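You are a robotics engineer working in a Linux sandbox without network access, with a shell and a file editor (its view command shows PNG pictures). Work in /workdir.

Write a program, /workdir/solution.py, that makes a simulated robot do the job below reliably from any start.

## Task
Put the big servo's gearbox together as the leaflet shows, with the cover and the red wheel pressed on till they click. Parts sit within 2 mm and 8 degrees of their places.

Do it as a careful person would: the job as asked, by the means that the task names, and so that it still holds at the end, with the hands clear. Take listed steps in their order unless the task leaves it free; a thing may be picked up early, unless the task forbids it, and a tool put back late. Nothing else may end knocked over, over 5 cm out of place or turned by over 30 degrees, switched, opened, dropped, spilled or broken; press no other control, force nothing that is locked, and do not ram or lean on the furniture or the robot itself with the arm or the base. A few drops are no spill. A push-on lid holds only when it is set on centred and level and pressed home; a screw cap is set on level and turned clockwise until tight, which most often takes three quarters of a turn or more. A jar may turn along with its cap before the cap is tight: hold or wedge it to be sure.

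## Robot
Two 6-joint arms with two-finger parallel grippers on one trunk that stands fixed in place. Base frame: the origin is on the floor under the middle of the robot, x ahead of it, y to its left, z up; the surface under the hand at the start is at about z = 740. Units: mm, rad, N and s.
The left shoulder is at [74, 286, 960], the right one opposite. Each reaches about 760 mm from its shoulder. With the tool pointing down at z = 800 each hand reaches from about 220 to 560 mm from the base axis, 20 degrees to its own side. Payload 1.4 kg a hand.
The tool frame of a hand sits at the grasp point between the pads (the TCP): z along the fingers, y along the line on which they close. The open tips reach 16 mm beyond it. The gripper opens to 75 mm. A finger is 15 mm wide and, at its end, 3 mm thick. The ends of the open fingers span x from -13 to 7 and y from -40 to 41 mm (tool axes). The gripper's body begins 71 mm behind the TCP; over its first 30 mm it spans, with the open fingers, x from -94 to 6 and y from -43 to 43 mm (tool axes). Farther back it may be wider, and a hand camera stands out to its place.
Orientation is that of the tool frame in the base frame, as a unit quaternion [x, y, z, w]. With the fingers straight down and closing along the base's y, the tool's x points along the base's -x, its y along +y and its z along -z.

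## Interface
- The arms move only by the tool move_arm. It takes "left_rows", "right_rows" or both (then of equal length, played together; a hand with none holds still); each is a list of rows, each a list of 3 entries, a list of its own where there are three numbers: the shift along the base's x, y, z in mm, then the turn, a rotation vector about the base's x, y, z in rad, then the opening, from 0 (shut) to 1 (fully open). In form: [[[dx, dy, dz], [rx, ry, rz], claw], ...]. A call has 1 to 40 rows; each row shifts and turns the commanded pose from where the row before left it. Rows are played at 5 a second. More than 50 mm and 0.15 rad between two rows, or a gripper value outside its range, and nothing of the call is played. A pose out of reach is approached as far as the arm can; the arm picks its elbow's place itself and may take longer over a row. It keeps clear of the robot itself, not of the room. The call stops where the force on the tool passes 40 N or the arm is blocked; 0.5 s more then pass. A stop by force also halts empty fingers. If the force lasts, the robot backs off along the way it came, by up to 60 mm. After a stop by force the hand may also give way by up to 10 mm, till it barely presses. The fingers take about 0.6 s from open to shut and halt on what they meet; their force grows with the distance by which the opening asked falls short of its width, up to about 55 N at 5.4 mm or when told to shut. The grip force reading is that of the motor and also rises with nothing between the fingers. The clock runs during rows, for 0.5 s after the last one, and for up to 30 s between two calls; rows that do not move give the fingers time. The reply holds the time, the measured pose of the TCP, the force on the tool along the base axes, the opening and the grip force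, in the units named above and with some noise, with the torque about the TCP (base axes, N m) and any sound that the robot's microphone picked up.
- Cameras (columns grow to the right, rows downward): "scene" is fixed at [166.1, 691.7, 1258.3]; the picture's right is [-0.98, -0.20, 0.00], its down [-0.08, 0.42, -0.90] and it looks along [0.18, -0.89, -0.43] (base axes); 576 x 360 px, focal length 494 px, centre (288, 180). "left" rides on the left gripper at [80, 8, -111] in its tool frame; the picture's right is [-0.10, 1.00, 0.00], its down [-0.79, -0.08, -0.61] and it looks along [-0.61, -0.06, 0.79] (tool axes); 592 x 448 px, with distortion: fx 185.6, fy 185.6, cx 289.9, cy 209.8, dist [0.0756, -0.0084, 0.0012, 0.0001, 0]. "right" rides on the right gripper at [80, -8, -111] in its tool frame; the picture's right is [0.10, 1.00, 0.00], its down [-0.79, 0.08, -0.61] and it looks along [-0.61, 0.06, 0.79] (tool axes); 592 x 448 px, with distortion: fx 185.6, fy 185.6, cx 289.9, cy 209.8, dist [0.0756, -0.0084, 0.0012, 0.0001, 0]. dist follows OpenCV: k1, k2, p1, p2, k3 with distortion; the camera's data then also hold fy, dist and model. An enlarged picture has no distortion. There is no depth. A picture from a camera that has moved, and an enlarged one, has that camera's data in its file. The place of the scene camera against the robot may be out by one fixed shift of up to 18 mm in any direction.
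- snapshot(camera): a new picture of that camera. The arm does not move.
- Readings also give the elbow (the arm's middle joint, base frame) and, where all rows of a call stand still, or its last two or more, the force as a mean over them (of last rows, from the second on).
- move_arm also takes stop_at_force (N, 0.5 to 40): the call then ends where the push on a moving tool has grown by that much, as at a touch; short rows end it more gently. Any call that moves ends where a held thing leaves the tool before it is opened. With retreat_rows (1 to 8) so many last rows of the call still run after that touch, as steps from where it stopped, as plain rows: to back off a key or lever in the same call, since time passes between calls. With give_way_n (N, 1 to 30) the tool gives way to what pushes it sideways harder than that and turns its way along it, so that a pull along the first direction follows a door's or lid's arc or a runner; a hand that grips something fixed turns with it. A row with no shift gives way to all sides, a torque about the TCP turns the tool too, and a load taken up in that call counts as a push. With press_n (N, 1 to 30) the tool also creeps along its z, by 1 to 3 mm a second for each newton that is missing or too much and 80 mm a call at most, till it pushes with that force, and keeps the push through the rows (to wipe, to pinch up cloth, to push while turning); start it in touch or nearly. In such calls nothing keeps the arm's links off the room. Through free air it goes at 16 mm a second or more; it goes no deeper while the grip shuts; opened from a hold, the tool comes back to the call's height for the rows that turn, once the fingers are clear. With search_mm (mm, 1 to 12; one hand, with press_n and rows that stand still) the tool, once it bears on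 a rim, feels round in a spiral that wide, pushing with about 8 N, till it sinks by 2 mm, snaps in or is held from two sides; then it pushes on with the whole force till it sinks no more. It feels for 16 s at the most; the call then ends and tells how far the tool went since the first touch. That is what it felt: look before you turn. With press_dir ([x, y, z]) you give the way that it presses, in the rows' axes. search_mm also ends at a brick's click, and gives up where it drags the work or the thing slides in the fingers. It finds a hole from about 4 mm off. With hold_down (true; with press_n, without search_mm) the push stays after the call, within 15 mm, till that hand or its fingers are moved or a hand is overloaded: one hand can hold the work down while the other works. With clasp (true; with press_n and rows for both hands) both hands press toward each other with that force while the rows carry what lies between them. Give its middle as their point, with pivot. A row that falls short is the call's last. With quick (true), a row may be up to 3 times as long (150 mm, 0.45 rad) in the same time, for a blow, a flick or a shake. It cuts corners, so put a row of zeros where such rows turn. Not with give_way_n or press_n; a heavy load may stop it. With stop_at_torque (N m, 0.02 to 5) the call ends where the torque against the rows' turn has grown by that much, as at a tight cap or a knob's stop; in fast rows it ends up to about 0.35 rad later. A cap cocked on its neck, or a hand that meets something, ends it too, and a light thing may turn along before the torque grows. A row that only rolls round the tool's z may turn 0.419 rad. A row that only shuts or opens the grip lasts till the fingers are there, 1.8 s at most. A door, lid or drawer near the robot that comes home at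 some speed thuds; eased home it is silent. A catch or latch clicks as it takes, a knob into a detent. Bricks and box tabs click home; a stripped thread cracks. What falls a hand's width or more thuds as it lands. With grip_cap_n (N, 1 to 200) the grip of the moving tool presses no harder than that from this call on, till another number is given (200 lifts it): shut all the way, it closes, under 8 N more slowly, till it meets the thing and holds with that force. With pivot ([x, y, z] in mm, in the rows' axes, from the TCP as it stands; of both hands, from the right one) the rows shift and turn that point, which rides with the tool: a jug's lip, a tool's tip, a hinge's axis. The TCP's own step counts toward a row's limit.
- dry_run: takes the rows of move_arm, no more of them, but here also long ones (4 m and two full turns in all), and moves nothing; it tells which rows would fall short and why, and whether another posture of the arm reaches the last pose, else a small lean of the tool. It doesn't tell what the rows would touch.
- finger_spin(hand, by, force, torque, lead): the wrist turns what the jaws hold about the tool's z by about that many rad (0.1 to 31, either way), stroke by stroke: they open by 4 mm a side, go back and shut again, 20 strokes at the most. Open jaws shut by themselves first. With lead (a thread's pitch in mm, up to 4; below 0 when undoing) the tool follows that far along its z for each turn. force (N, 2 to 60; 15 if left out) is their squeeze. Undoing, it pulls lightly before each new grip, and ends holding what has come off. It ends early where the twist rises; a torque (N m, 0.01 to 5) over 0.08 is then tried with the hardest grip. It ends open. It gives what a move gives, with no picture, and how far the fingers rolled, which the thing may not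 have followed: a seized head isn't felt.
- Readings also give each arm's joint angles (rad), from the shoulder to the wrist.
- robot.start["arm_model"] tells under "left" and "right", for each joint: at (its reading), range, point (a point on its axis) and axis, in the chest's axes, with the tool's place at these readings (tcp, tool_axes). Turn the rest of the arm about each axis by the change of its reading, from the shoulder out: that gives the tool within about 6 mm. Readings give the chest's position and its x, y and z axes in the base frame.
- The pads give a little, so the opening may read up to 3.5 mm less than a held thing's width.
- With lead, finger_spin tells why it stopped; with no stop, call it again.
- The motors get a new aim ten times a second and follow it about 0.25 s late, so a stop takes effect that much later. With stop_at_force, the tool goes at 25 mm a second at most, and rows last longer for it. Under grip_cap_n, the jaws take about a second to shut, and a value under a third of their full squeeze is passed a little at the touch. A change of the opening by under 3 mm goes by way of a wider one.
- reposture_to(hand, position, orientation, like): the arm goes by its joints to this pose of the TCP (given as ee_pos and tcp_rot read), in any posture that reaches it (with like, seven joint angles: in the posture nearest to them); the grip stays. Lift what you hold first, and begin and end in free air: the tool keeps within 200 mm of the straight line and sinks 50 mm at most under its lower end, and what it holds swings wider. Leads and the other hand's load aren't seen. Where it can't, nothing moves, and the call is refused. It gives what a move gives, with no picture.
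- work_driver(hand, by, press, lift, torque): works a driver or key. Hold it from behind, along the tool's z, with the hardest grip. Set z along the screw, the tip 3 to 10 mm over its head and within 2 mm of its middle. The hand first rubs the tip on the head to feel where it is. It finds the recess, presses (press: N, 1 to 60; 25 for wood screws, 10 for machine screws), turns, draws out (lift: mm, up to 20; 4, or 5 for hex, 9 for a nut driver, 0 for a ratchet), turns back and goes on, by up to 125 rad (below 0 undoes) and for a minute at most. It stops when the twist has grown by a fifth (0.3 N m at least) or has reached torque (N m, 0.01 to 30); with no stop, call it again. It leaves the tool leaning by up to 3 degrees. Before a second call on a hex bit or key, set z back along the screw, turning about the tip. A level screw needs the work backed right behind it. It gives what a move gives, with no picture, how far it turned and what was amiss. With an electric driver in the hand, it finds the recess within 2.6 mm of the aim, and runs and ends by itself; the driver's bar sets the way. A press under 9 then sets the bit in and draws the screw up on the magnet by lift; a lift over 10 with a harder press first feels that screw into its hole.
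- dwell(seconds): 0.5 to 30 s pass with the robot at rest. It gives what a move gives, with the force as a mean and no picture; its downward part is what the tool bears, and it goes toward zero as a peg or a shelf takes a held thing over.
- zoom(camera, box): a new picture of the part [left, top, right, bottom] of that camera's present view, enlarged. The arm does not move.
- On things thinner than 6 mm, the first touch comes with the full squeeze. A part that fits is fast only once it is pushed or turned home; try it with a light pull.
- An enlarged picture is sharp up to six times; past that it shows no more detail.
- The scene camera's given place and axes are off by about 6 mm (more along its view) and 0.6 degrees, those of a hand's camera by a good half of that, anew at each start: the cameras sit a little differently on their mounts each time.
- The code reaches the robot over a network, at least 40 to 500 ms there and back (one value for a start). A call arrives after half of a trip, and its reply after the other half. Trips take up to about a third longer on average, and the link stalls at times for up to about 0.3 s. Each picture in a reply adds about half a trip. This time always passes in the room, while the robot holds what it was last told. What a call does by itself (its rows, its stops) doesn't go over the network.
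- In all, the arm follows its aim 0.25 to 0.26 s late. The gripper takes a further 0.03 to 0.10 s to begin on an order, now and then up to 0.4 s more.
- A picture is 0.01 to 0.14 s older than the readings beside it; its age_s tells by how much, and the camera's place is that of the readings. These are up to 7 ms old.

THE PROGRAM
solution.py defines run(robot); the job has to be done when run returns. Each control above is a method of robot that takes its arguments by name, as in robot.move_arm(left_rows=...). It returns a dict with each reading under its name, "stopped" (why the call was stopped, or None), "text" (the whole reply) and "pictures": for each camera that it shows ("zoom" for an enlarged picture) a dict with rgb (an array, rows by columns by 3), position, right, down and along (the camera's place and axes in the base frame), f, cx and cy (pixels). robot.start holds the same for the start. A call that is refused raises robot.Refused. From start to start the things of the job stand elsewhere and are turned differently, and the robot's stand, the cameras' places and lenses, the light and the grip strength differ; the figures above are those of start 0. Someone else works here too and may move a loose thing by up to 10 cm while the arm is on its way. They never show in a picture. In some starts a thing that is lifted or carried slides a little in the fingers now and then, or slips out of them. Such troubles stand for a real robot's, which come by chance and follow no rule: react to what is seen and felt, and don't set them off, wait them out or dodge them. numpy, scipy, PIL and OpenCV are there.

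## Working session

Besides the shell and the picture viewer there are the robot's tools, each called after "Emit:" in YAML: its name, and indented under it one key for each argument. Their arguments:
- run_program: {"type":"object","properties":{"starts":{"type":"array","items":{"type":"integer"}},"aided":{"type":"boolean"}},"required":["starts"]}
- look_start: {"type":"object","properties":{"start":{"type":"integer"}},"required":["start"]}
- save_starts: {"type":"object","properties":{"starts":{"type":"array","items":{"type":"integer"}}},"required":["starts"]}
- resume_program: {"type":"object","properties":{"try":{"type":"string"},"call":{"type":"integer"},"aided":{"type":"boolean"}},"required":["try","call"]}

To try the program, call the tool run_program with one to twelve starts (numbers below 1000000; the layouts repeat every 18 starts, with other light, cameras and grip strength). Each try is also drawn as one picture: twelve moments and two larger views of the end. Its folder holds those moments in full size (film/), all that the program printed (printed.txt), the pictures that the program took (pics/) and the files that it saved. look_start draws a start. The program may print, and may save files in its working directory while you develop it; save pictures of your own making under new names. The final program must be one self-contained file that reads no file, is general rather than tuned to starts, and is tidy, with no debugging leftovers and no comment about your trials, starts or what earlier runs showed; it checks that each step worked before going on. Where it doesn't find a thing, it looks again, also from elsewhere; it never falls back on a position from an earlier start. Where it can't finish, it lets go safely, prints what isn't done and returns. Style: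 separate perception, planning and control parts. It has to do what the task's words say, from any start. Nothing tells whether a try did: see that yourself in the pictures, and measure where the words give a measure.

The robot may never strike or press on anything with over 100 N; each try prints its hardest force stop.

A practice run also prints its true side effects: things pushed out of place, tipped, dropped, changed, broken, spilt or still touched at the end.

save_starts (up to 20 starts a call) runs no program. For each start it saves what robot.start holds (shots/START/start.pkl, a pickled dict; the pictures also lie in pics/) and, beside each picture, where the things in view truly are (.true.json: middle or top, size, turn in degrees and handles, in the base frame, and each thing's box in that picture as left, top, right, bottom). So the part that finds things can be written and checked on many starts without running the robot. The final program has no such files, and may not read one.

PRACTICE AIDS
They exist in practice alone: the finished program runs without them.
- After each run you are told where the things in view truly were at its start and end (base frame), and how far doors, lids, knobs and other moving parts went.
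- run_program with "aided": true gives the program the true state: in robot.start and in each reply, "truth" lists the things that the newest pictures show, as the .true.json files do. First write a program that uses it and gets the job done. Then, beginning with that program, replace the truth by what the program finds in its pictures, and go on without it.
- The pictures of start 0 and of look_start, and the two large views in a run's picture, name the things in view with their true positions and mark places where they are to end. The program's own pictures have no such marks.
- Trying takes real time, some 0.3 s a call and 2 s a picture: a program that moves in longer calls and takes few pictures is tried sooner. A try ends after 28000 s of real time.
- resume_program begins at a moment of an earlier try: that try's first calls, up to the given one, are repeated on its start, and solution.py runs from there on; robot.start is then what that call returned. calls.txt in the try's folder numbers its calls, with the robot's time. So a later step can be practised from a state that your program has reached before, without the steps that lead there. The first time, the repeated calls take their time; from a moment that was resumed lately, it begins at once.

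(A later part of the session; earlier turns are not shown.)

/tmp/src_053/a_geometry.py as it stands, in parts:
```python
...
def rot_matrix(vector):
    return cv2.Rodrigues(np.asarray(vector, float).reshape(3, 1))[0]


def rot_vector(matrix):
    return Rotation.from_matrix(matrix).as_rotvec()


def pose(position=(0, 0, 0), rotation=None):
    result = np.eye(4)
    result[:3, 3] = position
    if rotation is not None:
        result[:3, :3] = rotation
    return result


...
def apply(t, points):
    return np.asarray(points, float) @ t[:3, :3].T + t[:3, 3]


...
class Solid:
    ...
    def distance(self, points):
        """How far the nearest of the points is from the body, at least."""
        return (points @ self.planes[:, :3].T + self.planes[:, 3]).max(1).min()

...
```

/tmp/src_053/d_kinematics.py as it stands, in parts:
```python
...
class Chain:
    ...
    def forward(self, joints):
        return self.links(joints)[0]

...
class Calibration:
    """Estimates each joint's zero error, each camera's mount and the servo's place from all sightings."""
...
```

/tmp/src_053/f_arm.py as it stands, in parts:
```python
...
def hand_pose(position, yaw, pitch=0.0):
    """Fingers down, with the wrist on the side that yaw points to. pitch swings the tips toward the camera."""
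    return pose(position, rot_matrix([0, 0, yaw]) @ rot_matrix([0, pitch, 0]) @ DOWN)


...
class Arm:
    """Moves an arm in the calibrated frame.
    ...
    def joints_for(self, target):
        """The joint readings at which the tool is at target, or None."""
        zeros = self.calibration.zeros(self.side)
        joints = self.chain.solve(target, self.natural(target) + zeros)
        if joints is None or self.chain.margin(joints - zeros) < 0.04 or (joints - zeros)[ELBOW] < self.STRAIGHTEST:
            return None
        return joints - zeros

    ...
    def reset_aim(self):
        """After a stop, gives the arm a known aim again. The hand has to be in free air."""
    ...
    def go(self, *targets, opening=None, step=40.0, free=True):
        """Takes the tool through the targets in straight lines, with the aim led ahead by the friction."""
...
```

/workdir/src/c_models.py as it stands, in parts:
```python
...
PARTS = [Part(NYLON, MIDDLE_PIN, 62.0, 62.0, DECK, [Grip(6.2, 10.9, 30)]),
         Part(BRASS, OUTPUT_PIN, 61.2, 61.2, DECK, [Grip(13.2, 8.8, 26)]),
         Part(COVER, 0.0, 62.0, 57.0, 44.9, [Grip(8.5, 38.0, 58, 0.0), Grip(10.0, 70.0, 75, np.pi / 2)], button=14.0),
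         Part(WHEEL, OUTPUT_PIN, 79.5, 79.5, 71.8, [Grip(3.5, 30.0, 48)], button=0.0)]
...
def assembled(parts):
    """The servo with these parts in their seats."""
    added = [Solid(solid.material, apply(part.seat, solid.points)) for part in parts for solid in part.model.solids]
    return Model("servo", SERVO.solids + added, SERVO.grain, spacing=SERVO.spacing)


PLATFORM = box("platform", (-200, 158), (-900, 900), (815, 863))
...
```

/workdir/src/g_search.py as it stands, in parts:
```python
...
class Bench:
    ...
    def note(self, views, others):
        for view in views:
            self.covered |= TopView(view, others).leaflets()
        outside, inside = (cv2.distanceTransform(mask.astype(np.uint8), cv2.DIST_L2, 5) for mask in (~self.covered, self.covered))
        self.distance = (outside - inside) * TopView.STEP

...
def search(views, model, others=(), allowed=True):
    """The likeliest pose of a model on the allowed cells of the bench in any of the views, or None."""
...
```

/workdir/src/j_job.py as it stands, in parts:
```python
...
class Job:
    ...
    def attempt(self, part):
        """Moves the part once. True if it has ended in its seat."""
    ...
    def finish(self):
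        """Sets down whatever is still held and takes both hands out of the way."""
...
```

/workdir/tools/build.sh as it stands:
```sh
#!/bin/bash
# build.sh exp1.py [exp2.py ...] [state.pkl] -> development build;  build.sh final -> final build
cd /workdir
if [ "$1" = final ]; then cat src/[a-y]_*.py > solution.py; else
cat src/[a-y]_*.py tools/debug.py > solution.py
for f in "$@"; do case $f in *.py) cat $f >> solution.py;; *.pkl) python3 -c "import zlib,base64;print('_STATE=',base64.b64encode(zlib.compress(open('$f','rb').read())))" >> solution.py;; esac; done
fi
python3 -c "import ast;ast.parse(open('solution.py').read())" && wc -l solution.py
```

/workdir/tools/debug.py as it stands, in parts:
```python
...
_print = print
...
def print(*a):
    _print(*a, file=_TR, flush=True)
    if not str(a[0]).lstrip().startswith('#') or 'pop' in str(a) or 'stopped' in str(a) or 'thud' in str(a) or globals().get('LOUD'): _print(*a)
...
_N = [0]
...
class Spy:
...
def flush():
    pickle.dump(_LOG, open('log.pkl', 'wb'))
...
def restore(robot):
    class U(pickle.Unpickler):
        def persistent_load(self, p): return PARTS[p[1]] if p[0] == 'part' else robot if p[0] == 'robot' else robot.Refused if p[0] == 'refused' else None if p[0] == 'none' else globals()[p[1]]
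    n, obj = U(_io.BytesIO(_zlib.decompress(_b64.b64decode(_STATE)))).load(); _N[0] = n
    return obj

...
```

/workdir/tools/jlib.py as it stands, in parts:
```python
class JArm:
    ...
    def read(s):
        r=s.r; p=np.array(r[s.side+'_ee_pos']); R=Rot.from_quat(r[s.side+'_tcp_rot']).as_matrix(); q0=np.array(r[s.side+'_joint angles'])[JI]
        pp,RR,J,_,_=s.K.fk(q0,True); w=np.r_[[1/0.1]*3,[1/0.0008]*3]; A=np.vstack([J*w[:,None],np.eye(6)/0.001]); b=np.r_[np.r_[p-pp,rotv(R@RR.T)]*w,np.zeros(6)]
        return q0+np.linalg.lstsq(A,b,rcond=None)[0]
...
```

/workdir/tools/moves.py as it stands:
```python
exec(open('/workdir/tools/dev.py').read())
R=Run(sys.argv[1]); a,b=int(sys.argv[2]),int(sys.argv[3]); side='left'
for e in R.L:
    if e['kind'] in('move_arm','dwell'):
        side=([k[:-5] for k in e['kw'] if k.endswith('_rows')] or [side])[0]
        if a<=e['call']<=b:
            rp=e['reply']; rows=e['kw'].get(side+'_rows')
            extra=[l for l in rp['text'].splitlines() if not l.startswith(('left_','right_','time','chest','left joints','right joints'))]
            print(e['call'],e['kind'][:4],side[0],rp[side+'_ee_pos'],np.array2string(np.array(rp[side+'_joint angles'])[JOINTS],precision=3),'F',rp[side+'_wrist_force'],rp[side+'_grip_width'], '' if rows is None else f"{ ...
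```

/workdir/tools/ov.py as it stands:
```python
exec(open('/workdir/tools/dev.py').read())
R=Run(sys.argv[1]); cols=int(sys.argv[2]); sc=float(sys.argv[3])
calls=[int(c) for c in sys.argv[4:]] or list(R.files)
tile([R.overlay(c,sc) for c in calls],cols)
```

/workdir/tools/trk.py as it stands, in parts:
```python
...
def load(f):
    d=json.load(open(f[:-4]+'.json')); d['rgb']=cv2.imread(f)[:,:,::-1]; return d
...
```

```bash
cd /workdir; sed -n 125,215p runs/054_start3002/calls.txt | paste - - - ; ls exp; cat exp/$(ls -t exp | head -1)
```

```text
125 183.2 s zoom	126 184.7 s move_arm	127 184.9 s zoom
128 186.4 s move_arm	129 186.6 s zoom	130 188.2 s move_arm
131 189.2 s move_arm	132 190.3 s move_arm	133 191.9 s move_arm
134 194.2 s move_arm	135 195.3 s dwell	136 195.4 s zoom
137 198.4 s move_arm	138 199.5 s dwell	139 203.0 s move_arm
140 204.1 s dwell	141 209.7 s move_arm	142 210.8 s dwell
143 210.9 s zoom	144 212.7 s move_arm	145 214.8 s move_arm
146 215.9 s dwell	147 216.0 s snapshot	148 221.0 s move_arm
149 222.2 s dwell	150 225.5 s move_arm	151 226.6 s dwell
152 226.8 s zoom	153 226.9 s zoom	154 240.6 s move_arm
155 241.7 s dwell	156 245.2 s move_arm	157 246.3 s dwell
158 246.5 s zoom	159 250.0 s move_arm	160 251.1 s dwell
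161 252.3 s dwell	162 252.4 s zoom	163 254.9 s move_arm
164 256.0 s dwell	165 256.1 s zoom	166 258.6 s move_arm
167 260.7 s move_arm	168 261.8 s dwell	169 262.7 s reposture_to
170 264.8 s move_arm	171 266.0 s dwell	172 268.7 s move_arm
173 269.8 s dwell	174 272.9 s move_arm	175 274.1 s dwell
176 274.2 s zoom	177 274.4 s zoom	178 288.1 s move_arm
179 289.3 s dwell	180 292.8 s move_arm	181 293.9 s dwell
182 294.0 s zoom	183 297.1 s move_arm	184 298.2 s dwell
185 298.4 s zoom	186 301.1 s move_arm	187 302.3 s dwell
188 302.4 s zoom	189 305.2 s move_arm	190 307.1 s move_arm
191 308.2 s dwell	192 309.1 s reposture_to	193 311.6 s move_arm
194 312.7 s dwell	195 315.4 s move_arm	196 316.5 s dwell
197 319.8 s move_arm	198 321.0 s dwell	199 321.1 s zoom
200 321.3 s zoom	201 335.2 s move_arm	202 336.3 s dwell
203 339.8 s move_arm	204 340.9 s dwell	205 341.1 s zoom
206 345.8 s move_arm	207 346.9 s dwell	208 347.0 s zoom
209 350.9 s move_arm	210 352.1 s dwell	211 352.2 s zoom
212 355.8 s move_arm	213 357.7 s move_arm	214 358.8 s dwell
215 359.6 s reposture_to		
base.py
drop1.py
e1.py
e2.py
e3.py
e4.py
e5.py
e6.py
e7.py
e8.py
e9.py
f_arm_old.txt
job0.py
keep1.py
keep2.py
p.py
pop1.py
pop2.py
pop3.py
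s1.py
tip1.py
def run(robot):
    robot = Spy(robot); job = restore(robot); part = PARTS[2]
    def truth():
        t = robot.truth['gear cover']; return {k: t[k] for k in t if k in ('centre', 'tilt', 'yaw')}
    try:
        for n, (spot, turn) in enumerate(TIPS):
            for _ in range(3):
                try:
                    place = job.find(part)
                    others = [(o.model, job.places[o]) for o in PARTS[3:] if job.places[o] is not None]
                    holds = job.planner._holds(part, place, job.fixtures + others, part.grips[1:], {0.36: 0, 0.18: 3})
                    move = Planner._join(holds, holds, 0)
                    if move.arm is None: print('no hold'); return
                    job.pick(part, move); break
                except job.troubles as e:
                    print('trouble', e); job.watch = None; job.look_about(part, move)
            else: return
            arm = move.arm; to_tool = inverse(job.watch.in_hand)
            tool = hand_pose([*spot, 800], arm.heading(spot) + turn, move.pitch - 1.1)
            c = apply(tool @ job.watch.in_hand, COVER.solids[0].points); tool = pose([0, 0, BENCH + 3 - c[:, 2].min()]) @ tool
            arm.go(arm.within_reach(pose([0, 0, 70]) @ tool), tool, step=20); arm.grip(75, 5); job.watch = None
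            arm.go(pose([0, 0, 50]) @ tool, step=12); job.rise(arm); job.places[part] = None
            job.find(part); print('TIPPED', truth(), 'seen fallen', fallen(job.places[part]), _N[0])
            for k in range(4):
                if not fallen(job.find(part)): break
                job.attempt(part); print('  after', truth(), _N[0])
        for part in PARTS[len(job.fitted):]:
            if not any(job.attempt(part) for _ in range(4)): break
            job.fitted.append(part); job.assembly = assembled(job.fitted)
        job.finish()
    finally: flush()
TIPS = [((330, -200), 0.0), ((340, -150), 0.5), ((380, -230), -0.4)]
```

```bash
cd /workdir; cat > exp/adopt.py <<'EOF'
LOUD = 1
def run(robot):
    robot = Spy(robot); job = restore(robot); _N[0] = 153
    try:
        r = robot.dwell(seconds=0.5)
        for arm in job.arms:
            arm.note(r); arm.opening = 75.0; arm.reset_aim()
        job.parked.clear(); job.watch = None
        job.places[PARTS[2]] = None
        for part in PARTS[len(job.fitted):]:
            if not any(job.attempt(part) for _ in range(3)): break
            job.fitted.append(part); job.assembly = assembled(job.fitted)
        job.finish()
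    finally: flush()
EOF
tools/build.sh exp/adopt.py runs/055_start3002/state_134.pkl
```

```text
2018 solution.py
```

Emit:
resume_program:
  try: "054_start3002"
  call: 153
  aided: true

```text
start 3002: the program ran to its end; ended at 379 s after 87 calls; force stops 0; side effects: none; picture: runs/056_start3002/film.png
truly, at the start (base frame, mm): nylon gear middle [417.0, -235.0, 746.0], turned 67.0 degrees; output gear middle [392.0, -162.0, 753.0], turned 38.0 degrees; gear cover middle [253.0, -147.0, 751.0], turned -76.0 degrees; servo wheel middle [283.0, -59.0, 745.0], turned 134.0 degrees; new propeller middle [345.0, -350.0, 746.0], turned 0.0 degrees; spinner nut middle [280.0, -415.0, 755.0], turned -90.0 degrees; cracked propeller middle [215.0, -490.0, 746.0], turned -90.0 degrees; leaflet middle [632.0, -47.0, 873.0], turned -99.0 degrees; leaflet middle [634.0, -520.0, 873.0], turned -90.0 degrees
truly, at the end (base frame, mm): nylon gear middle [385.0, -21.0, 798.0], turned 116.0 degrees; output gear middle [385.0, -40.0, 806.0], turned 52.0 degrees; gear cover middle [186.0, -182.0, 751.0], turned -77.0 degrees; servo wheel middle [283.0, -59.0, 745.0], turned 134.0 degrees; spinner nut middle [280.0, -415.0, 755.0], turned -90.0 degrees; cracked propeller middle [215.0, -490.0, 746.0], turned -90.0 degrees; new propeller middle [345.0, -350.0, 746.0], turned 0.0 degrees; scrap tray middle [335.0, -695.0, 752.0], turned -90.0 degrees; leaflet middle [634.0, -520.0, 873.0], turned -90.0 degrees
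#174 PLAN cover at [ 197. -177.] yaw 105 tilt 0: right grip 70.0 cost 15.7 pitch 0.36 yaw 375->315 RELAY [ 328. -124.] 45
#179  at [ 196.5 -176.5  735.8] in tool [-33.6   5.2  93.7] 0.66 0.66 0.50
   #180 stopped short: e arm can: row 3 (row 3: the arm would meet the robot's body; short by 7.0 mm and 0.0 rad)
#182  at [ 196.6 -176.3  735.9] in tool [-32.1   5.2  87.9] 0.66 0.66 0.50
   #183 stopped short: rm can: row 1 (row 1: the arm would meet the robot's body; short by 10.0 mm and 0.035 rad)
#185  at [ 196.8 -176.2  735.9] in tool [-32.6   5.2  87.6] 0.66 0.50
the right arm has been stopped on its way
#197 PLAN cover at [ 197. -176.] yaw 105 tilt 0: right grip 70.0 cost 18.8 pitch 0.36 yaw 375->360 RELAY [ 328. -126.] 90
#202  at [ 196.7 -176.6  735.8] in tool [-31.2   4.5  90.6] 0.66 0.66 0.50
   #203 stopped short: e arm can: row 4 (row 4: the arm would meet the robot's body; short by 9.0 mm and 0.0 rad)
#206  at [ 196.7 -176.5  736. ] in tool [-27.    4.5  76.4] 0.65 0.64 0.46
   #207 stopped short: rm can: row 1 (row 1: the arm would meet the robot's body; short by 10.0 mm and 0.035 rad)
#209  at [ 196.9 -176.4  736. ] in tool [-27.5   4.4  76. ] 0.64 0.48
the right arm has been stopped on its way
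#221 PLAN cover at [ 197. -176.] yaw 105 tilt 0: right grip 70.0 cost 20.2 pitch 0.36 yaw 375->360 RELAY [ 326. -126.] 90
#226  at [ 196.6 -176.4  735.9] in tool [-32.3   4.   89.7] 0.66 0.66 0.50
   #227 stopped short: e arm can: row 3 (row 3: the arm would meet the robot's body; short by 8.0 mm and 0.0 rad)
#229  at [ 196.9 -176.5  735.9] in tool [-32.7   4.3  87.8] 0.66 0.66 0.49
   #230 stopped short: rm can: row 1 (row 1: the arm would meet the robot's body; short by 10.0 mm and 0.035 rad)
#232  at [ 197.  -176.4  735.8] in tool [-33.2   4.4  87.5] 0.66 0.50
the right arm has been stopped on its way
```

```bash
cd /workdir; python3 tools/ov.py 056 3 1 173 179 182 202 206 226; python3 tools/moves.py 056 175 190; python3 - <<'EOF'
import pickle,numpy as np
s=pickle.load(open('/workdir/shots/0/start.pkl','rb'))
print(s.keys()); m=s['arm_model']['right']
for k,v in m.items(): print(k,np.round(v,3).tolist())
EOF
```

```text
175 move l [265.7, 391.4, 981.9] [-0.428 -0.012  1.831  1.323  1.559  0.003] F [-0.4, -1.7, -1.6] 75.2 [-22.2 229.7 -34.8] 13
176 dwel l [265.8, 391.3, 982.0] [-0.428 -0.012  1.829  1.323  1.557  0.002] F [-2.4, -1.7, -1.7] 75.2 
177 move r [190.2, -191.2, 842.5] [0.555 0.344 2.171 1.037 1.515 0.335] F [0.1, -0.3, 0.1] 75.0 [ -98.9   -6.  -175.8] 14
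178 dwel r [190.2, -191.2, 842.3] [0.555 0.344 2.171 1.037 1.513 0.335] F [0.3, 0.2, 1.1] 75.0 
180 move r [189.7, -191.3, 836.7] [0.555 0.36  2.18  1.014 1.513 0.333] F [0.5, -0.6, 0.9] 75.0 [ -2.8   1.8 -39.1] 7 right hand out of reach, approached as far as the arm can: row 3 (row 3: the arm would meet the robot's body; short by 7.0 mm and 0.0 rad)
181 dwel r [189.8, -191.2, 836.5] [0.555 0.36  2.18  1.012 1.513 0.333] F [0.0, -0.1, 1.8] 75.0 
183 move r [189.6, -191.3, 836.4] [0.557 0.36  2.18  1.012 1.513 0.333] F [0.5, -0.9, 0.7] 75.0 [ -7.3   0.4 -52.3] 10 right hand out of reach, approached as far as the arm can: row 1 (row 1: the arm would meet the robot's body; short by 10.0 mm and 0.035 rad)
184 dwel r [189.5, -191.3, 836.4] [0.557 0.36  2.18  1.012 1.513 0.333] F [0.3, 0.6, 1.5] 75.0 
186 move r [189.2, -191.4, 836.3] [0.557 0.36  2.182 1.012 1.513 0.333] F [0.0, -0.1, 1.1] 75.0 [-0.1 -0.   0. ] 3
187 move r [186.3, -193.4, 868.8] [0.555 0.269 2.147 1.14  1.513 0.333] F [0.0, -0.2, -1.9] 75.0 [ 4.   2.6 43.4] 6
188 dwel r [186.2, -193.4, 869.0] [0.557 0.269 2.147 1.14  1.513 0.333] F [-0.3, -1.0, -1.8] 75.0 
190 move r [187.5, -193.0, 872.9] [0.553 0.25  2.145 1.147 1.513 0.333] F [0.4, 0.3, -1.5] 75.0 [ 4.7  2.7 10.8] 5
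dict_keys(['stopped', 'text', 'time', 'left_ee_pos', 'left_tcp_rot', 'left_wrist_force', 'left_ft_torque', 'left_grip_width', 'left_grasp_force', 'left_joint angles', 'left_elbow', 'right_ee_pos', 'right_tcp_rot', 'right_wrist_force', 'right_ft_torque', 'right_grip_width', 'right_grasp_force', 'right_joint angles', 'right_elbow', 'chest position', 'chest axes', 'pictures', 'arm_model'])
at [0.286, 0.237, 0.0, 1.563, 1.341, 1.558, 0.275]
range [[-2.583, 3.019], [-1.536, 2.059], [0.0, 0.0], [0.035, 3.054], [-1.536, 1.536], [0.035, 3.107], [-2.059, 2.059]]
point [[60.0, -300.0, -40.9], [79.2, -294.3, 0.0], [79.2, -294.3, 0.0], [138.6, -276.9, 256.6], [380.6, -205.9, 259.5], [418.6, -194.7, 185.5], [380.6, -205.4, 150.2]]
axis [[0.0, 0.0, 1.0], [-0.282, 0.96, 0.0], [0.0, 0.0, 0.0], [-0.282, 0.96, 0.0], [-0.282, 0.96, 0.0], [-0.96, -0.282, -0.001], [-0.003, 0.013, -1.0]]Traceback (most recent call last):
  File "<stdin>", line 4, in <module>
    return _wrapfunc(a, 'round', decimals=decimals, out=out)
    return _wrapit(obj, method, *args, **kwds)
    result = getattr(arr, method)(*args, **kwds)
numpy._core._exceptions._UFuncOutputCastingError: Cannot cast ufunc 'multiply' output from dtype('float64') to dtype('bool') with casting rule 'same_kind'
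```

View /workdir/view/a.png

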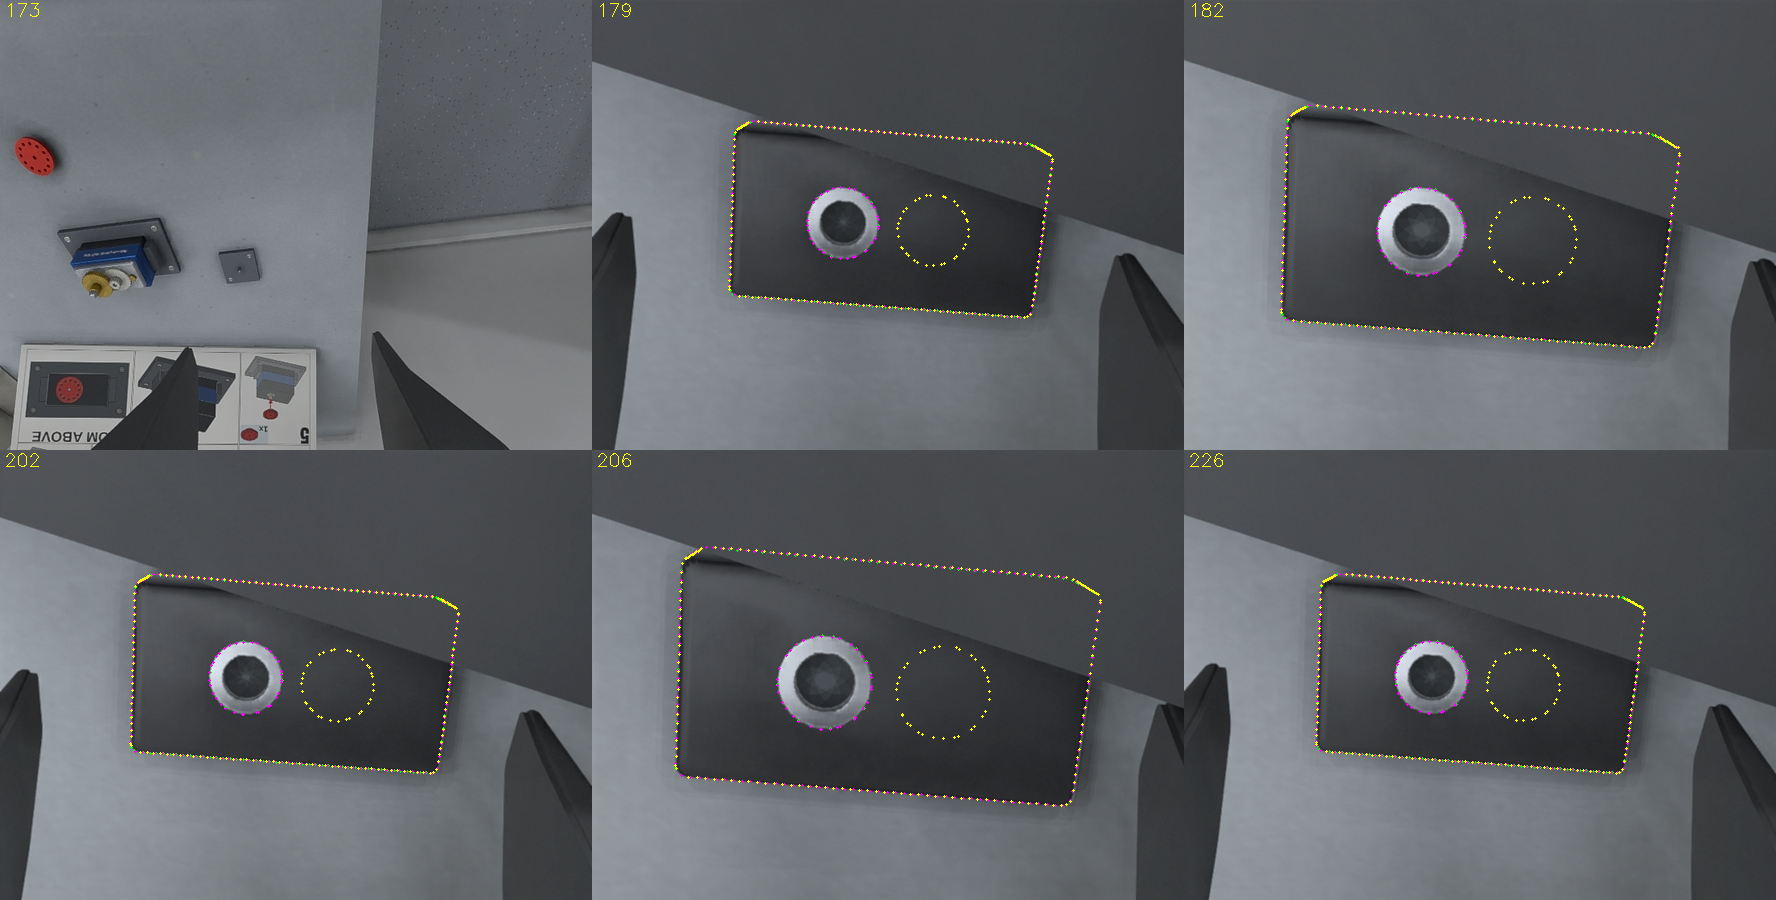

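```bash
cd /workdir; python3 - <<'EOF'
import glob,re,numpy as np
for f in sorted(glob.glob('runs/*/trace.txt')):
    L=open(f).read().splitlines(); last=None; moved=False
    for l in L:
        m=re.search(r'PLAN (.*?) at \[\s*([-\d.]+)\s+([-\d.]+)\s*\] yaw (\S+)',l)
        if m:
            p=(m[1],np.array([float(m[2]),float(m[3])]),m[4])
            if moved and last and last[0]==p[0] and np.linalg.norm(last[1]-p[1])>15: print(f[5:20],p[0],last[1],last[2],'->',p[1],p[2],'d',round(np.linalg.norm(last[1]-p[1])),'r',round(np.linalg.norm(p[1])))
            last=p; moved=False
        if 'not where it was' in l: moved=True
EOF
python3 - <<'EOF'
import glob,json,numpy as np
P={}
for s in range(18):
    for f in glob.glob(f'/workdir/shots/{s}/pics/*.true.json')+glob.glob(f'/workdir/shots/{s}/*.true.json'):
        d=json.load(open(f)); d=d if isinstance(d,list) else d.get('things',d)
        for t in d:
            if t['name'] in('nylon gear','output gear','gear cover','servo wheel'): P[s,t['name']]=t.get('centre',t.get('middle'))
for s in range(18): print(s,[ (n[:6],P.get((s,n),[0,0])[:2]) for n in('nylon gear','output gear','gear cover','servo wheel')])
EOF
```

```text
038_start47/tra output gear [ 375. -133.] 2: -> [ 360. -192.] -4: d 61 r 408
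038_start51/tra nylon gear [ 479. -120.] -0: -> [514. -55.] -1: d 74 r 517
038_start55/tra nylon gear [365. 130.] 2: -> [281. 174.] -1: d 95 r 331
038_start60/tra nylon gear [567.  50.] -0: -> [624.  -7.] 0: d 81 r 624
038_start64/tra output gear [372. 113.] 1: -> [397. 208.] 2: d 98 r 448
041_start54/tra cover [244. -34.] -154 -> [269.  39.] -151 d 77 r 272
042_start101/tr output gear [ 374. -133.] 3 -> [ 343. -213.] 1 d 86 r 404
042_start104/tr nylon gear [ 431. -221.] -0 -> [ 338. -251.] -0 d 98 r 421
042_start107/tr nylon gear [ 459. -148.] 0 -> [412. -78.] 1 d 84 r 419
042_start110/tr cover [282. -58.] 175 -> [217. -45.] 177 d 66 r 222
043_start109/tr cover [337. -79.] -94 -> [283. -50.] -105 d 61 r 287
044_start121/tr cover [275. -45.] -45 -> [252. -58.] 127 d 26 r 259
044_start121/tr cover [258. -72.] 135 -> [244. -50.] 127 d 26 r 249
044_start121/tr cover [244. -50.] 127 -> [256. -68.] 127 d 22 r 265
044_start121/tr cover [258. -70.] 127 -> [246. -48.] 127 d 25 r 251
044_start123/tr nylon gear [ 480. -121.] -0 -> [521. -37.] -0 d 93 r 522
053_start209/tr nylon gear [309.  35.] 1 -> [234.  71.] 0 d 83 r 245
053_start210/tr cover [532.  11.] 107 -> [519.  75.] 112 d 65 r 524
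0 [('nylon ', [366.0, -244.0]), ('output', [247.0, 86.0]), ('gear c', [244.0, -28.0]), ('servo ', [459.0, -116.0])]
1 [('nylon ', [364.0, 137.0]), ('output', [253.0, 131.0]), ('gear c', [343.0, -61.0]), ('servo ', [475.0, -87.0])]
2 [('nylon ', [449.0, -1.0]), ('output', [427.0, -132.0]), ('gear c', [286.0, -46.0]), ('servo ', [277.0, 43.0])]
3 [('nylon ', [463.0, 45.0]), ('output', [487.0, 230.0]), ('gear c', [284.0, -7.0]), ('servo ', [249.0, -81.0])]
4 [('nylon ', [336.0, 87.0]), ('output', [251.0, -38.0]), ('gear c', [392.0, -179.0]), ('servo ', [475.0, -68.0])]
5 [('nylon ', [227.0, 57.0]), ('output', [337.0, 84.0]), ('gear c', [234.0, -36.0]), ('servo ', [305.0, -82.0])]
6 [('nylon ', [561.0, 45.0]), ('output', [359.0, -26.0]), ('gear c', [384.0, 76.0]), ('servo ', [523.0, -55.0])]
7 [('nylon ', [260.0, -214.0]), ('output', [300.0, -70.0]), ('gear c', [384.0, 38.0]), ('servo ', [308.0, -148.0])]
8 [('nylon ', [483.0, 53.0]), ('output', [278.0, 78.0]), ('gear c', [362.0, -149.0]), ('servo ', [329.0, 165.0])]
9 [('nylon ', [437.0, -53.0]), ('output', [398.0, 255.0]), ('gear c', [276.0, -56.0]), ('servo ', [359.0, 139.0])]
10 [('nylon ', [410.0, 149.0]), ('output', [359.0, 121.0]), ('gear c', [517.0, 9.0]), ('servo ', [367.0, -54.0])]
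11 [('nylon ', [301.0, 34.0]), ('output', [365.0, -131.0]), ('gear c', [399.0, -275.0]), ('servo ', [324.0, -272.0])]
12 [('nylon ', [418.0, -94.0]), ('output', [497.0, -119.0]), ('gear c', [517.0, 16.0]), ('servo ', [319.0, 40.0])]
13 [('nylon ', [312.0, -20.0]), ('output', [510.0, -96.0]), ('gear c', [320.0, -167.0]), ('servo ', [432.0, -252.0])]
14 [('nylon ', [417.0, -235.0]), ('output', [392.0, -162.0]), ('gear c', [253.0, -147.0]), ('servo ', [283.0, -59.0])]
15 [('nylon ', [485.0, -117.0]), ('output', [317.0, 15.0]), ('gear c', [353.0, -211.0]), ('servo ', [346.0, 140.0])]
16 [('nylon ', [366.0, 12.0]), ('output', [310.0, 209.0]), ('gear c', [277.0, -41.0]), ('servo ', [432.0, 42.0])]
17 [('nylon ', [452.0, -144.0]), ('output', [412.0, 13.0]), ('gear c', [424.0, 156.0]), ('servo ', [347.0, 79.0])]
```

```bash
cd /workdir; cat > exp/guard.py <<'EOF'
import re
def run(robot):
    cal = Calibration(robot.start); arm = Arm(robot, 'right', cal); left = Arm(robot, 'left', cal)
    left.go(hand_pose([260, 400, 980], 0.4))
    arm.go(hand_pose([330, -190, 900], 0.4))
    rng = np.random.default_rng(0); out = []
    here = arm.chain.forward(arm.aim)
    for n in range(900):
        yaw, pitch, roll = rng.uniform(-1.2, 2.6), rng.uniform(-0.8, 0.7), rng.uniform(-0.6, 0.6) * (rng.random() < 0.5)
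        z, opening = rng.uniform(745, 900), rng.choice([0, 0.4, 1.0])
        a = hand_pose([330, -190, z], yaw, pitch) @ pose(rotation=rot_matrix([roll, 0, 0]))
        b = pose([-240, 0, 0]) @ a
        if any(arm.joints_for(pose([-d, 0, 0]) @ a) is None for d in (0, 100, 160)): continue
        rows = [[(a[:3, 3] - here[:3, 3]).tolist(), rot_vector(a[:3, :3] @ here[:3, :3].T).tolist(), float(opening)]] + [[[-40, 0, 0], [0, 0, 0], float(opening)]] * 5
        try: r = robot.dry_run(right_rows=rows)
        except robot.Refused as e: _print(e); continue
        out.append(dict(yaw=yaw, pitch=pitch, roll=roll, z=z, opening=opening, a=a, text=r['text']))
        if len(out) < 6: _print(r.keys(), r['text'])
    pickle.dump(out, open('guard.pkl', 'wb')); _print(len(out))
EOF
tools/build.sh exp/guard.py
```

```text
2022 solution.py
```

Emit:
run_program:
  starts: [14]
  aided: true

```text
start 14: the program ran to its end; ended at 90 s after 756 calls; force stops 0; side effects: none; picture: runs/057_start14/film.png
truly, at the start (base frame, mm): nylon gear middle [417.0, -235.0, 746.0], turned 67.0 degrees; output gear middle [392.0, -162.0, 753.0], turned 38.0 degrees; gear cover middle [253.0, -147.0, 751.0], turned -76.0 degrees; servo wheel middle [283.0, -59.0, 745.0], turned 134.0 degrees; new propeller middle [345.0, -350.0, 746.0], turned 0.0 degrees; spinner nut middle [280.0, -415.0, 755.0], turned -90.0 degrees; cracked propeller middle [215.0, -490.0, 746.0], turned -90.0 degrees; leaflet middle [632.0, -47.0, 873.0], turned -99.0 degrees; leaflet middle [634.0, -520.0, 873.0], turned -90.0 degrees
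truly, at the end (base frame, mm): nylon gear middle [417.0, -235.0, 746.0], turned 67.0 degrees; output gear middle [392.0, -162.0, 753.0], turned 38.0 degrees; gear cover middle [253.0, -147.0, 751.0], turned -76.0 degrees; servo wheel middle [283.0, -59.0, 745.0], turned 134.0 degrees; new propeller middle [345.0, -350.0, 746.0], turned 0.0 degrees; spinner nut middle [280.0, -415.0, 755.0], turned -90.0 degrees; leaflet middle [632.0, -47.0, 873.0], turned -99.0 degrees; cracked propeller middle [215.0, -490.0, 746.0], turned -90.0 degrees
dict_keys(['stopped', 'text', 'right hand would fall short', 'truth', 'pictures']) right hand would fall short: row 6 (row 6: the arm would meet the robot's body; short by 10.0 mm and 0.0 rad; no clear posture reaches the last pose from here)
dict_keys(['stopped', 'text', 'right hand would fall short', 'truth', 'pictures']) right hand would fall short: row 5, 6 (row 5: the arm would meet the robot's body; short by 35.0 mm and 0.0 rad; no clear posture reaches the last pose from here)
dict_keys(['stopped', 'text', 'right hand would fall short', 'truth', 'pictures']) right hand would fall short: row 4, 5, 6 (row 4: the arm would meet the robot's body; short by 4.0 mm and 0.0 rad; no clear posture reaches the last pose from here)
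dict_keys(['stopped', 'text', 'right hand would fall short', 'truth', 'pictures']) right hand would fall short: row 4, 5, 6 (row 4: the arm would meet the robot's body; short by 36.0 mm and 0.0 rad; no clear posture reaches the last pose from here)
dict_keys(['stopped', 'text', 'every row is in reach', 'truth', 'pictures']) every row is in reach
752
```

```bash
cd /workdir; cat > /tmp/g1.py <<'EOF'
exec(open('/workdir/tools/dev.py').read())
import re,collections
D=pickle.load(open('runs/057_start14/guard.pkl','rb')); S=[]; why=collections.Counter()
for d in D:
    m=re.search(r'\(row (\d+): ([^;]*); short by ([\d.]+) mm and ([\d.]+)',d['text'])
    if not m: why['free']+=1; d['x']=None; continue
    why[m[2],int(m[1])>1]+=1
    if 'body' in m[2] and int(m[1])>1:
        d['x']=330-40*(int(m[1])-1)+float(m[3]); T=d['a'].copy(); T[0,3]=d['x']; d['T']=T; S.append(d)
print(why)
room=np.array([PLATFORM.distance(apply(d['T'],Arm.GUARDED)) for d in S])
print(np.percentile(room,[0,5,25,50,75,95,100]))
for k in np.argsort(-room)[:25].tolist()+np.argsort(room)[:10].tolist():
    d=S[k]; print(f"room {room[k]:.1f} x {d['x']:.0f} z {d['z']:.0f} yaw {np.degrees(d['yaw']):.0f} pitch {d['pitch']:.2f} roll {d['roll']:.2f} open {d['opening']}")
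pickle.dump(S,open('/tmp/S.pkl','wb'))
EOF
python3 /tmp/g1.py; sed -n 1,171p src/a_geometry.py
```

```text
Counter({("the arm would meet the robot's body", True): 706, 'free': 41, ('joint 6 at its end (1 is at the shoulder)', True): 5})
[-23.88 -13.81  -3.72  -0.07   4.37  14.68  58.21]
room 58.2 x 248 z 894 yaw 14 pitch -0.43 roll -0.25 open 0.4
room 41.8 x 231 z 886 yaw 15 pitch -0.36 roll 0.00 open 0.0
room 39.5 x 226 z 895 yaw 19 pitch -0.25 roll -0.43 open 0.4
room 37.7 x 230 z 898 yaw 30 pitch -0.36 roll -0.16 open 0.0
room 36.9 x 231 z 868 yaw 14 pitch -0.42 roll -0.00 open 0.0
room 34.6 x 236 z 860 yaw 21 pitch -0.46 roll 0.00 open 0.0
room 31.4 x 216 z 880 yaw 14 pitch -0.30 roll 0.00 open 0.0
room 31.2 x 249 z 899 yaw 14 pitch -0.79 roll -0.06 open 0.4
room 30.7 x 241 z 876 yaw 39 pitch -0.43 roll 0.39 open 0.4
room 23.6 x 248 z 827 yaw 129 pitch 0.04 roll 0.09 open 1.0
room 23.4 x 245 z 815 yaw 125 pitch -0.00 roll -0.00 open 0.4
room 23.3 x 235 z 833 yaw 132 pitch 0.10 roll -0.00 open 0.4
room 21.0 x 215 z 846 yaw 29 pitch -0.19 roll -0.23 open 0.4
room 20.5 x 244 z 835 yaw 135 pitch 0.23 roll 0.00 open 0.4
room 18.8 x 208 z 885 yaw 27 pitch -0.19 roll 0.00 open 0.0
room 18.5 x 240 z 832 yaw 115 pitch 0.22 roll -0.00 open 0.0
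room 18.4 x 216 z 836 yaw 22 pitch -0.26 roll 0.00 open 1.0
room 18.1 x 227 z 845 yaw 148 pitch 0.24 roll 0.00 open 1.0
room 17.9 x 219 z 881 yaw 46 pitch -0.33 roll 0.00 open 1.0
room 17.7 x 182 z 897 yaw 47 pitch -0.17 roll -0.18 open 1.0
room 17.7 x 136 z 898 yaw -27 pitch -0.14 roll -0.00 open 0.4
room 17.3 x 230 z 876 yaw 3 pitch -0.68 roll -0.24 open 1.0
room 17.2 x 153 z 900 yaw 76 pitch -0.67 roll 0.00 open 1.0
room 16.8 x 196 z 899 yaw 55 pitch -0.37 roll -0.00 open 1.0
room 16.6 x 232 z 821 yaw 129 pitch 0.15 roll -0.25 open 0.0
room -23.9 x 267 z 754 yaw 118 pitch 0.28 roll 0.30 open 0.0
room -23.7 x 283 z 762 yaw 131 pitch 0.36 roll 0.32 open 0.4
room -23.3 x 275 z 769 yaw 117 pitch 0.27 roll 0.31 open 0.4
room -23.0 x 249 z 751 yaw 119 pitch 0.58 roll -0.02 open 0.4
room -22.4 x 283 z 762 yaw 142 pitch 0.44 roll 0.00 open 1.0
room -22.4 x 225 z 752 yaw 81 pitch 0.58 roll 0.32 open 0.4
room -22.2 x 281 z 785 yaw 125 pitch 0.57 roll 0.09 open 0.4
room -22.1 x 283 z 757 yaw 143 pitch 0.44 roll 0.00 open 0.4
room -21.4 x 274 z 748 yaw 136 pitch 0.49 roll 0.00 open 0.4
room -21.1 x 281 z 747 yaw 145 pitch 0.33 roll 0.00 open 1.0
import itertools

import cv2
import numpy as np
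from scipy.spatial import ConvexHull
from scipy.spatial.transform import Rotation


# ======================================================================================
# Geometry: poses are 4 x 4 matrices, lengths are mm, angles are rad
# ======================================================================================

def rot_matrix(vector):
    return cv2.Rodrigues(np.asarray(vector, float).reshape(3, 1))[0]


def rot_vector(matrix):
    return Rotation.from_matrix(matrix).as_rotvec()


def pose(position=(0, 0, 0), rotation=None):
    result = np.eye(4)
    result[:3, 3] = position
    if rotation is not None:
        result[:3, :3] = rotation
    return result


def upright(position, yaw=0.0):
    return pose(position, rot_matrix([0, 0, yaw]))


def inverse(t):
    return pose(-t[:3, :3].T @ t[:3, 3], t[:3, :3].T)


def apply(t, points):
    return np.asarray(points, float) @ t[:3, :3].T + t[:3, 3]


def nudged(t, step):
    """The pose shifted by step[:3] and turned by step[3:], both in its own axes."""
    return t @ pose(step[:3], rot_matrix(step[3:]))


def offset(a, b):
    """The step that nudges pose a into pose b."""
    d = inverse(a) @ b
    return np.r_[d[:3, 3], rot_vector(d[:3, :3])]


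def yaw_of(t):
    return np.arctan2(t[1, 0], t[0, 0])


def tilt_of(t):
    return np.arccos(np.clip(t[2, 2], -1, 1))


def fallen(t):
    return tilt_of(t) > 1


def levelled(t):
    """The pose without its tilt, if that is slight."""
    return upright(t[:3, 3], yaw_of(t)) if tilt_of(t) < 0.12 else t


def wrap(angle, period=2 * np.pi):
    return (angle + period / 2) % period - period / 2


def unit(v):
    return v / np.maximum(np.linalg.norm(v, axis=-1, keepdims=True), 1e-9)


class Solid:
    """A convex body of one material, with the planes and edges of its hull."""

    def __init__(self, material, points):
        self.material = material
        self.points = np.asarray(points, float)
        hull = ConvexHull(self.points)
        self.planes = np.unique(hull.equations.round(6), axis=0)
        ends, faces = [], []
        for i, (triangle, neighbours) in enumerate(zip(hull.simplices, hull.neighbors)):
            for k, j in enumerate(neighbours):
                if j > i and hull.equations[i, :3] @ hull.equations[j, :3] < 0.99999:
                    ends.append(np.delete(triangle, k))
                    faces.append(hull.equations[[i, j]])
        self.ends = np.array(ends)
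        self.faces = np.array(faces)

    def outline(self, eye, spacing):
        """Points on the silhouette seen from eye, and the outward direction at each."""
        facing = self.faces[:, :, :3] @ eye + self.faces[:, :, 3] > 0
        rim = facing[:, 0] != facing[:, 1]
        a, b = self.points[self.ends[rim, 0]], self.points[self.ends[rim, 1]]
        outward = unit(np.cross(b - a, a - eye))
        outward *= np.sign(np.sum(outward * self.faces[rim, :, :3].sum(1), 1))[:, None]
        length = np.linalg.norm(b - a, axis=1)
        end = np.cumsum(length)
        along = np.arange(spacing / 2, end[-1] if len(end) else 0, spacing)
        k = np.searchsorted(end, along)
        share = (end[k] - along) / length[k]
        return b[k] + (a[k] - b[k]) * share[:, None], outward[k]

    def along_edges(self, count):
        """So many points on each edge."""
        return np.linspace(self.points[self.ends[:, 0]], self.points[self.ends[:, 1]], count).reshape(-1, 3)

    def distance(self, points):
        """How far the nearest of the points is from the body, at least."""
        return (points @ self.planes[:, :3].T + self.planes[:, 3]).max(1).min()

    def hit(self, eye, rays):
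        """How far along each ray from eye the body is entered (inf where it is missed)."""
        rate = rays @ self.planes[:, :3].T
        gap = self.planes[:, :3] @ eye + self.planes[:, 3]
        reach = -gap / np.where(np.abs(rate) < 1e-12, 1e-12, rate)
        enter = np.where(rate < 0, reach, 0).max(1)
        leave = np.where(rate >= 0, reach, np.inf).min(1)
        return np.where(enter < leave, enter, np.inf)


class Cog(Solid):
    """A toothed disc. Its outline is the edge of its top face, tooth by tooth.

    With plain sides, which look like the top, it is the lower edge on the near side instead.
    """

    def __init__(self, material, teeth, root, tip, bottom, top, foot=0.62, crown=0.34, plain_sides=False):
        super().__init__(material, ring([(tip - 0.2, bottom), (tip - 0.2, top)], 24))
        angle = (np.arange(teeth)[:, None] + np.array([-foot, -crown, crown, foot]) / 2).ravel() * 2 * np.pi / teeth
        radius = np.tile([root, tip, tip, root], teeth)
        self.rim = np.c_[radius * np.cos(angle), radius * np.sin(angle), np.full(len(angle), top)]
        self.drop = top - bottom if plain_sides else 0.0
        self.blurred = lathe(material, [((root + tip) / 2, z) for z in (top - self.drop - 0.1, top)], sides=32)

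    def outline(self, eye, spacing):
        following = np.roll(self.rim, -1, 0)
        points, outward = (self.rim + following) / 2, unit(np.cross(following - self.rim, [0, 0, 1]))
        if not self.drop:
            return points, outward
        nearness = np.sum(unit(points[:, :2]) * unit((eye - points)[:, :2]), 1)
        points[nearness > 0, 2] -= self.drop
        keep = (np.abs(nearness) > 0.6) | (np.arange(len(points)) % 4 == 1)
        return points[keep], outward[keep]


def ring(profile, sides, x=0.0, y=0.0):
    angle = np.arange(sides) * 2 * np.pi / sides
    grow = 2 / (1 + np.cos(np.pi / sides))
    return [(x + grow * r * np.cos(a), y + grow * r * np.sin(a), z) for r, z in profile for a in angle]


def box(material, xs, ys, zs):
    return Solid(material, [(x, y, z) for x in xs for y in ys for z in zs])


def block(material, half_x, half_y, bottom, top, chamfer, x=0.0, rounded=False):
    """An upright box with chamfered or rounded top and side edges."""
    ways = unit(np.array([(1, 0, 0), (0, 1, 0), (0, 0, 1)] + rounded * [(1, 1, 0), (1, 0, 1), (0, 1, 1)], float))
    upper = np.array([half_x, half_y, top]) + chamfer * (ways - 1)
    corner = list(upper) + [(a, b, bottom) for a, b, _ in upper[ways[:, 2] == 0]]
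    return Solid(material, [(x + sx * a, sy * b, z) for a, b, z in corner for sx in (1, -1) for sy in (1, -1)])


def lathe(material, profile, x=0.0, y=0.0, sides=20):
    """An upright round body from (radius, height) pairs."""
    return Solid(material, ring(profile, sides, x, y))
```

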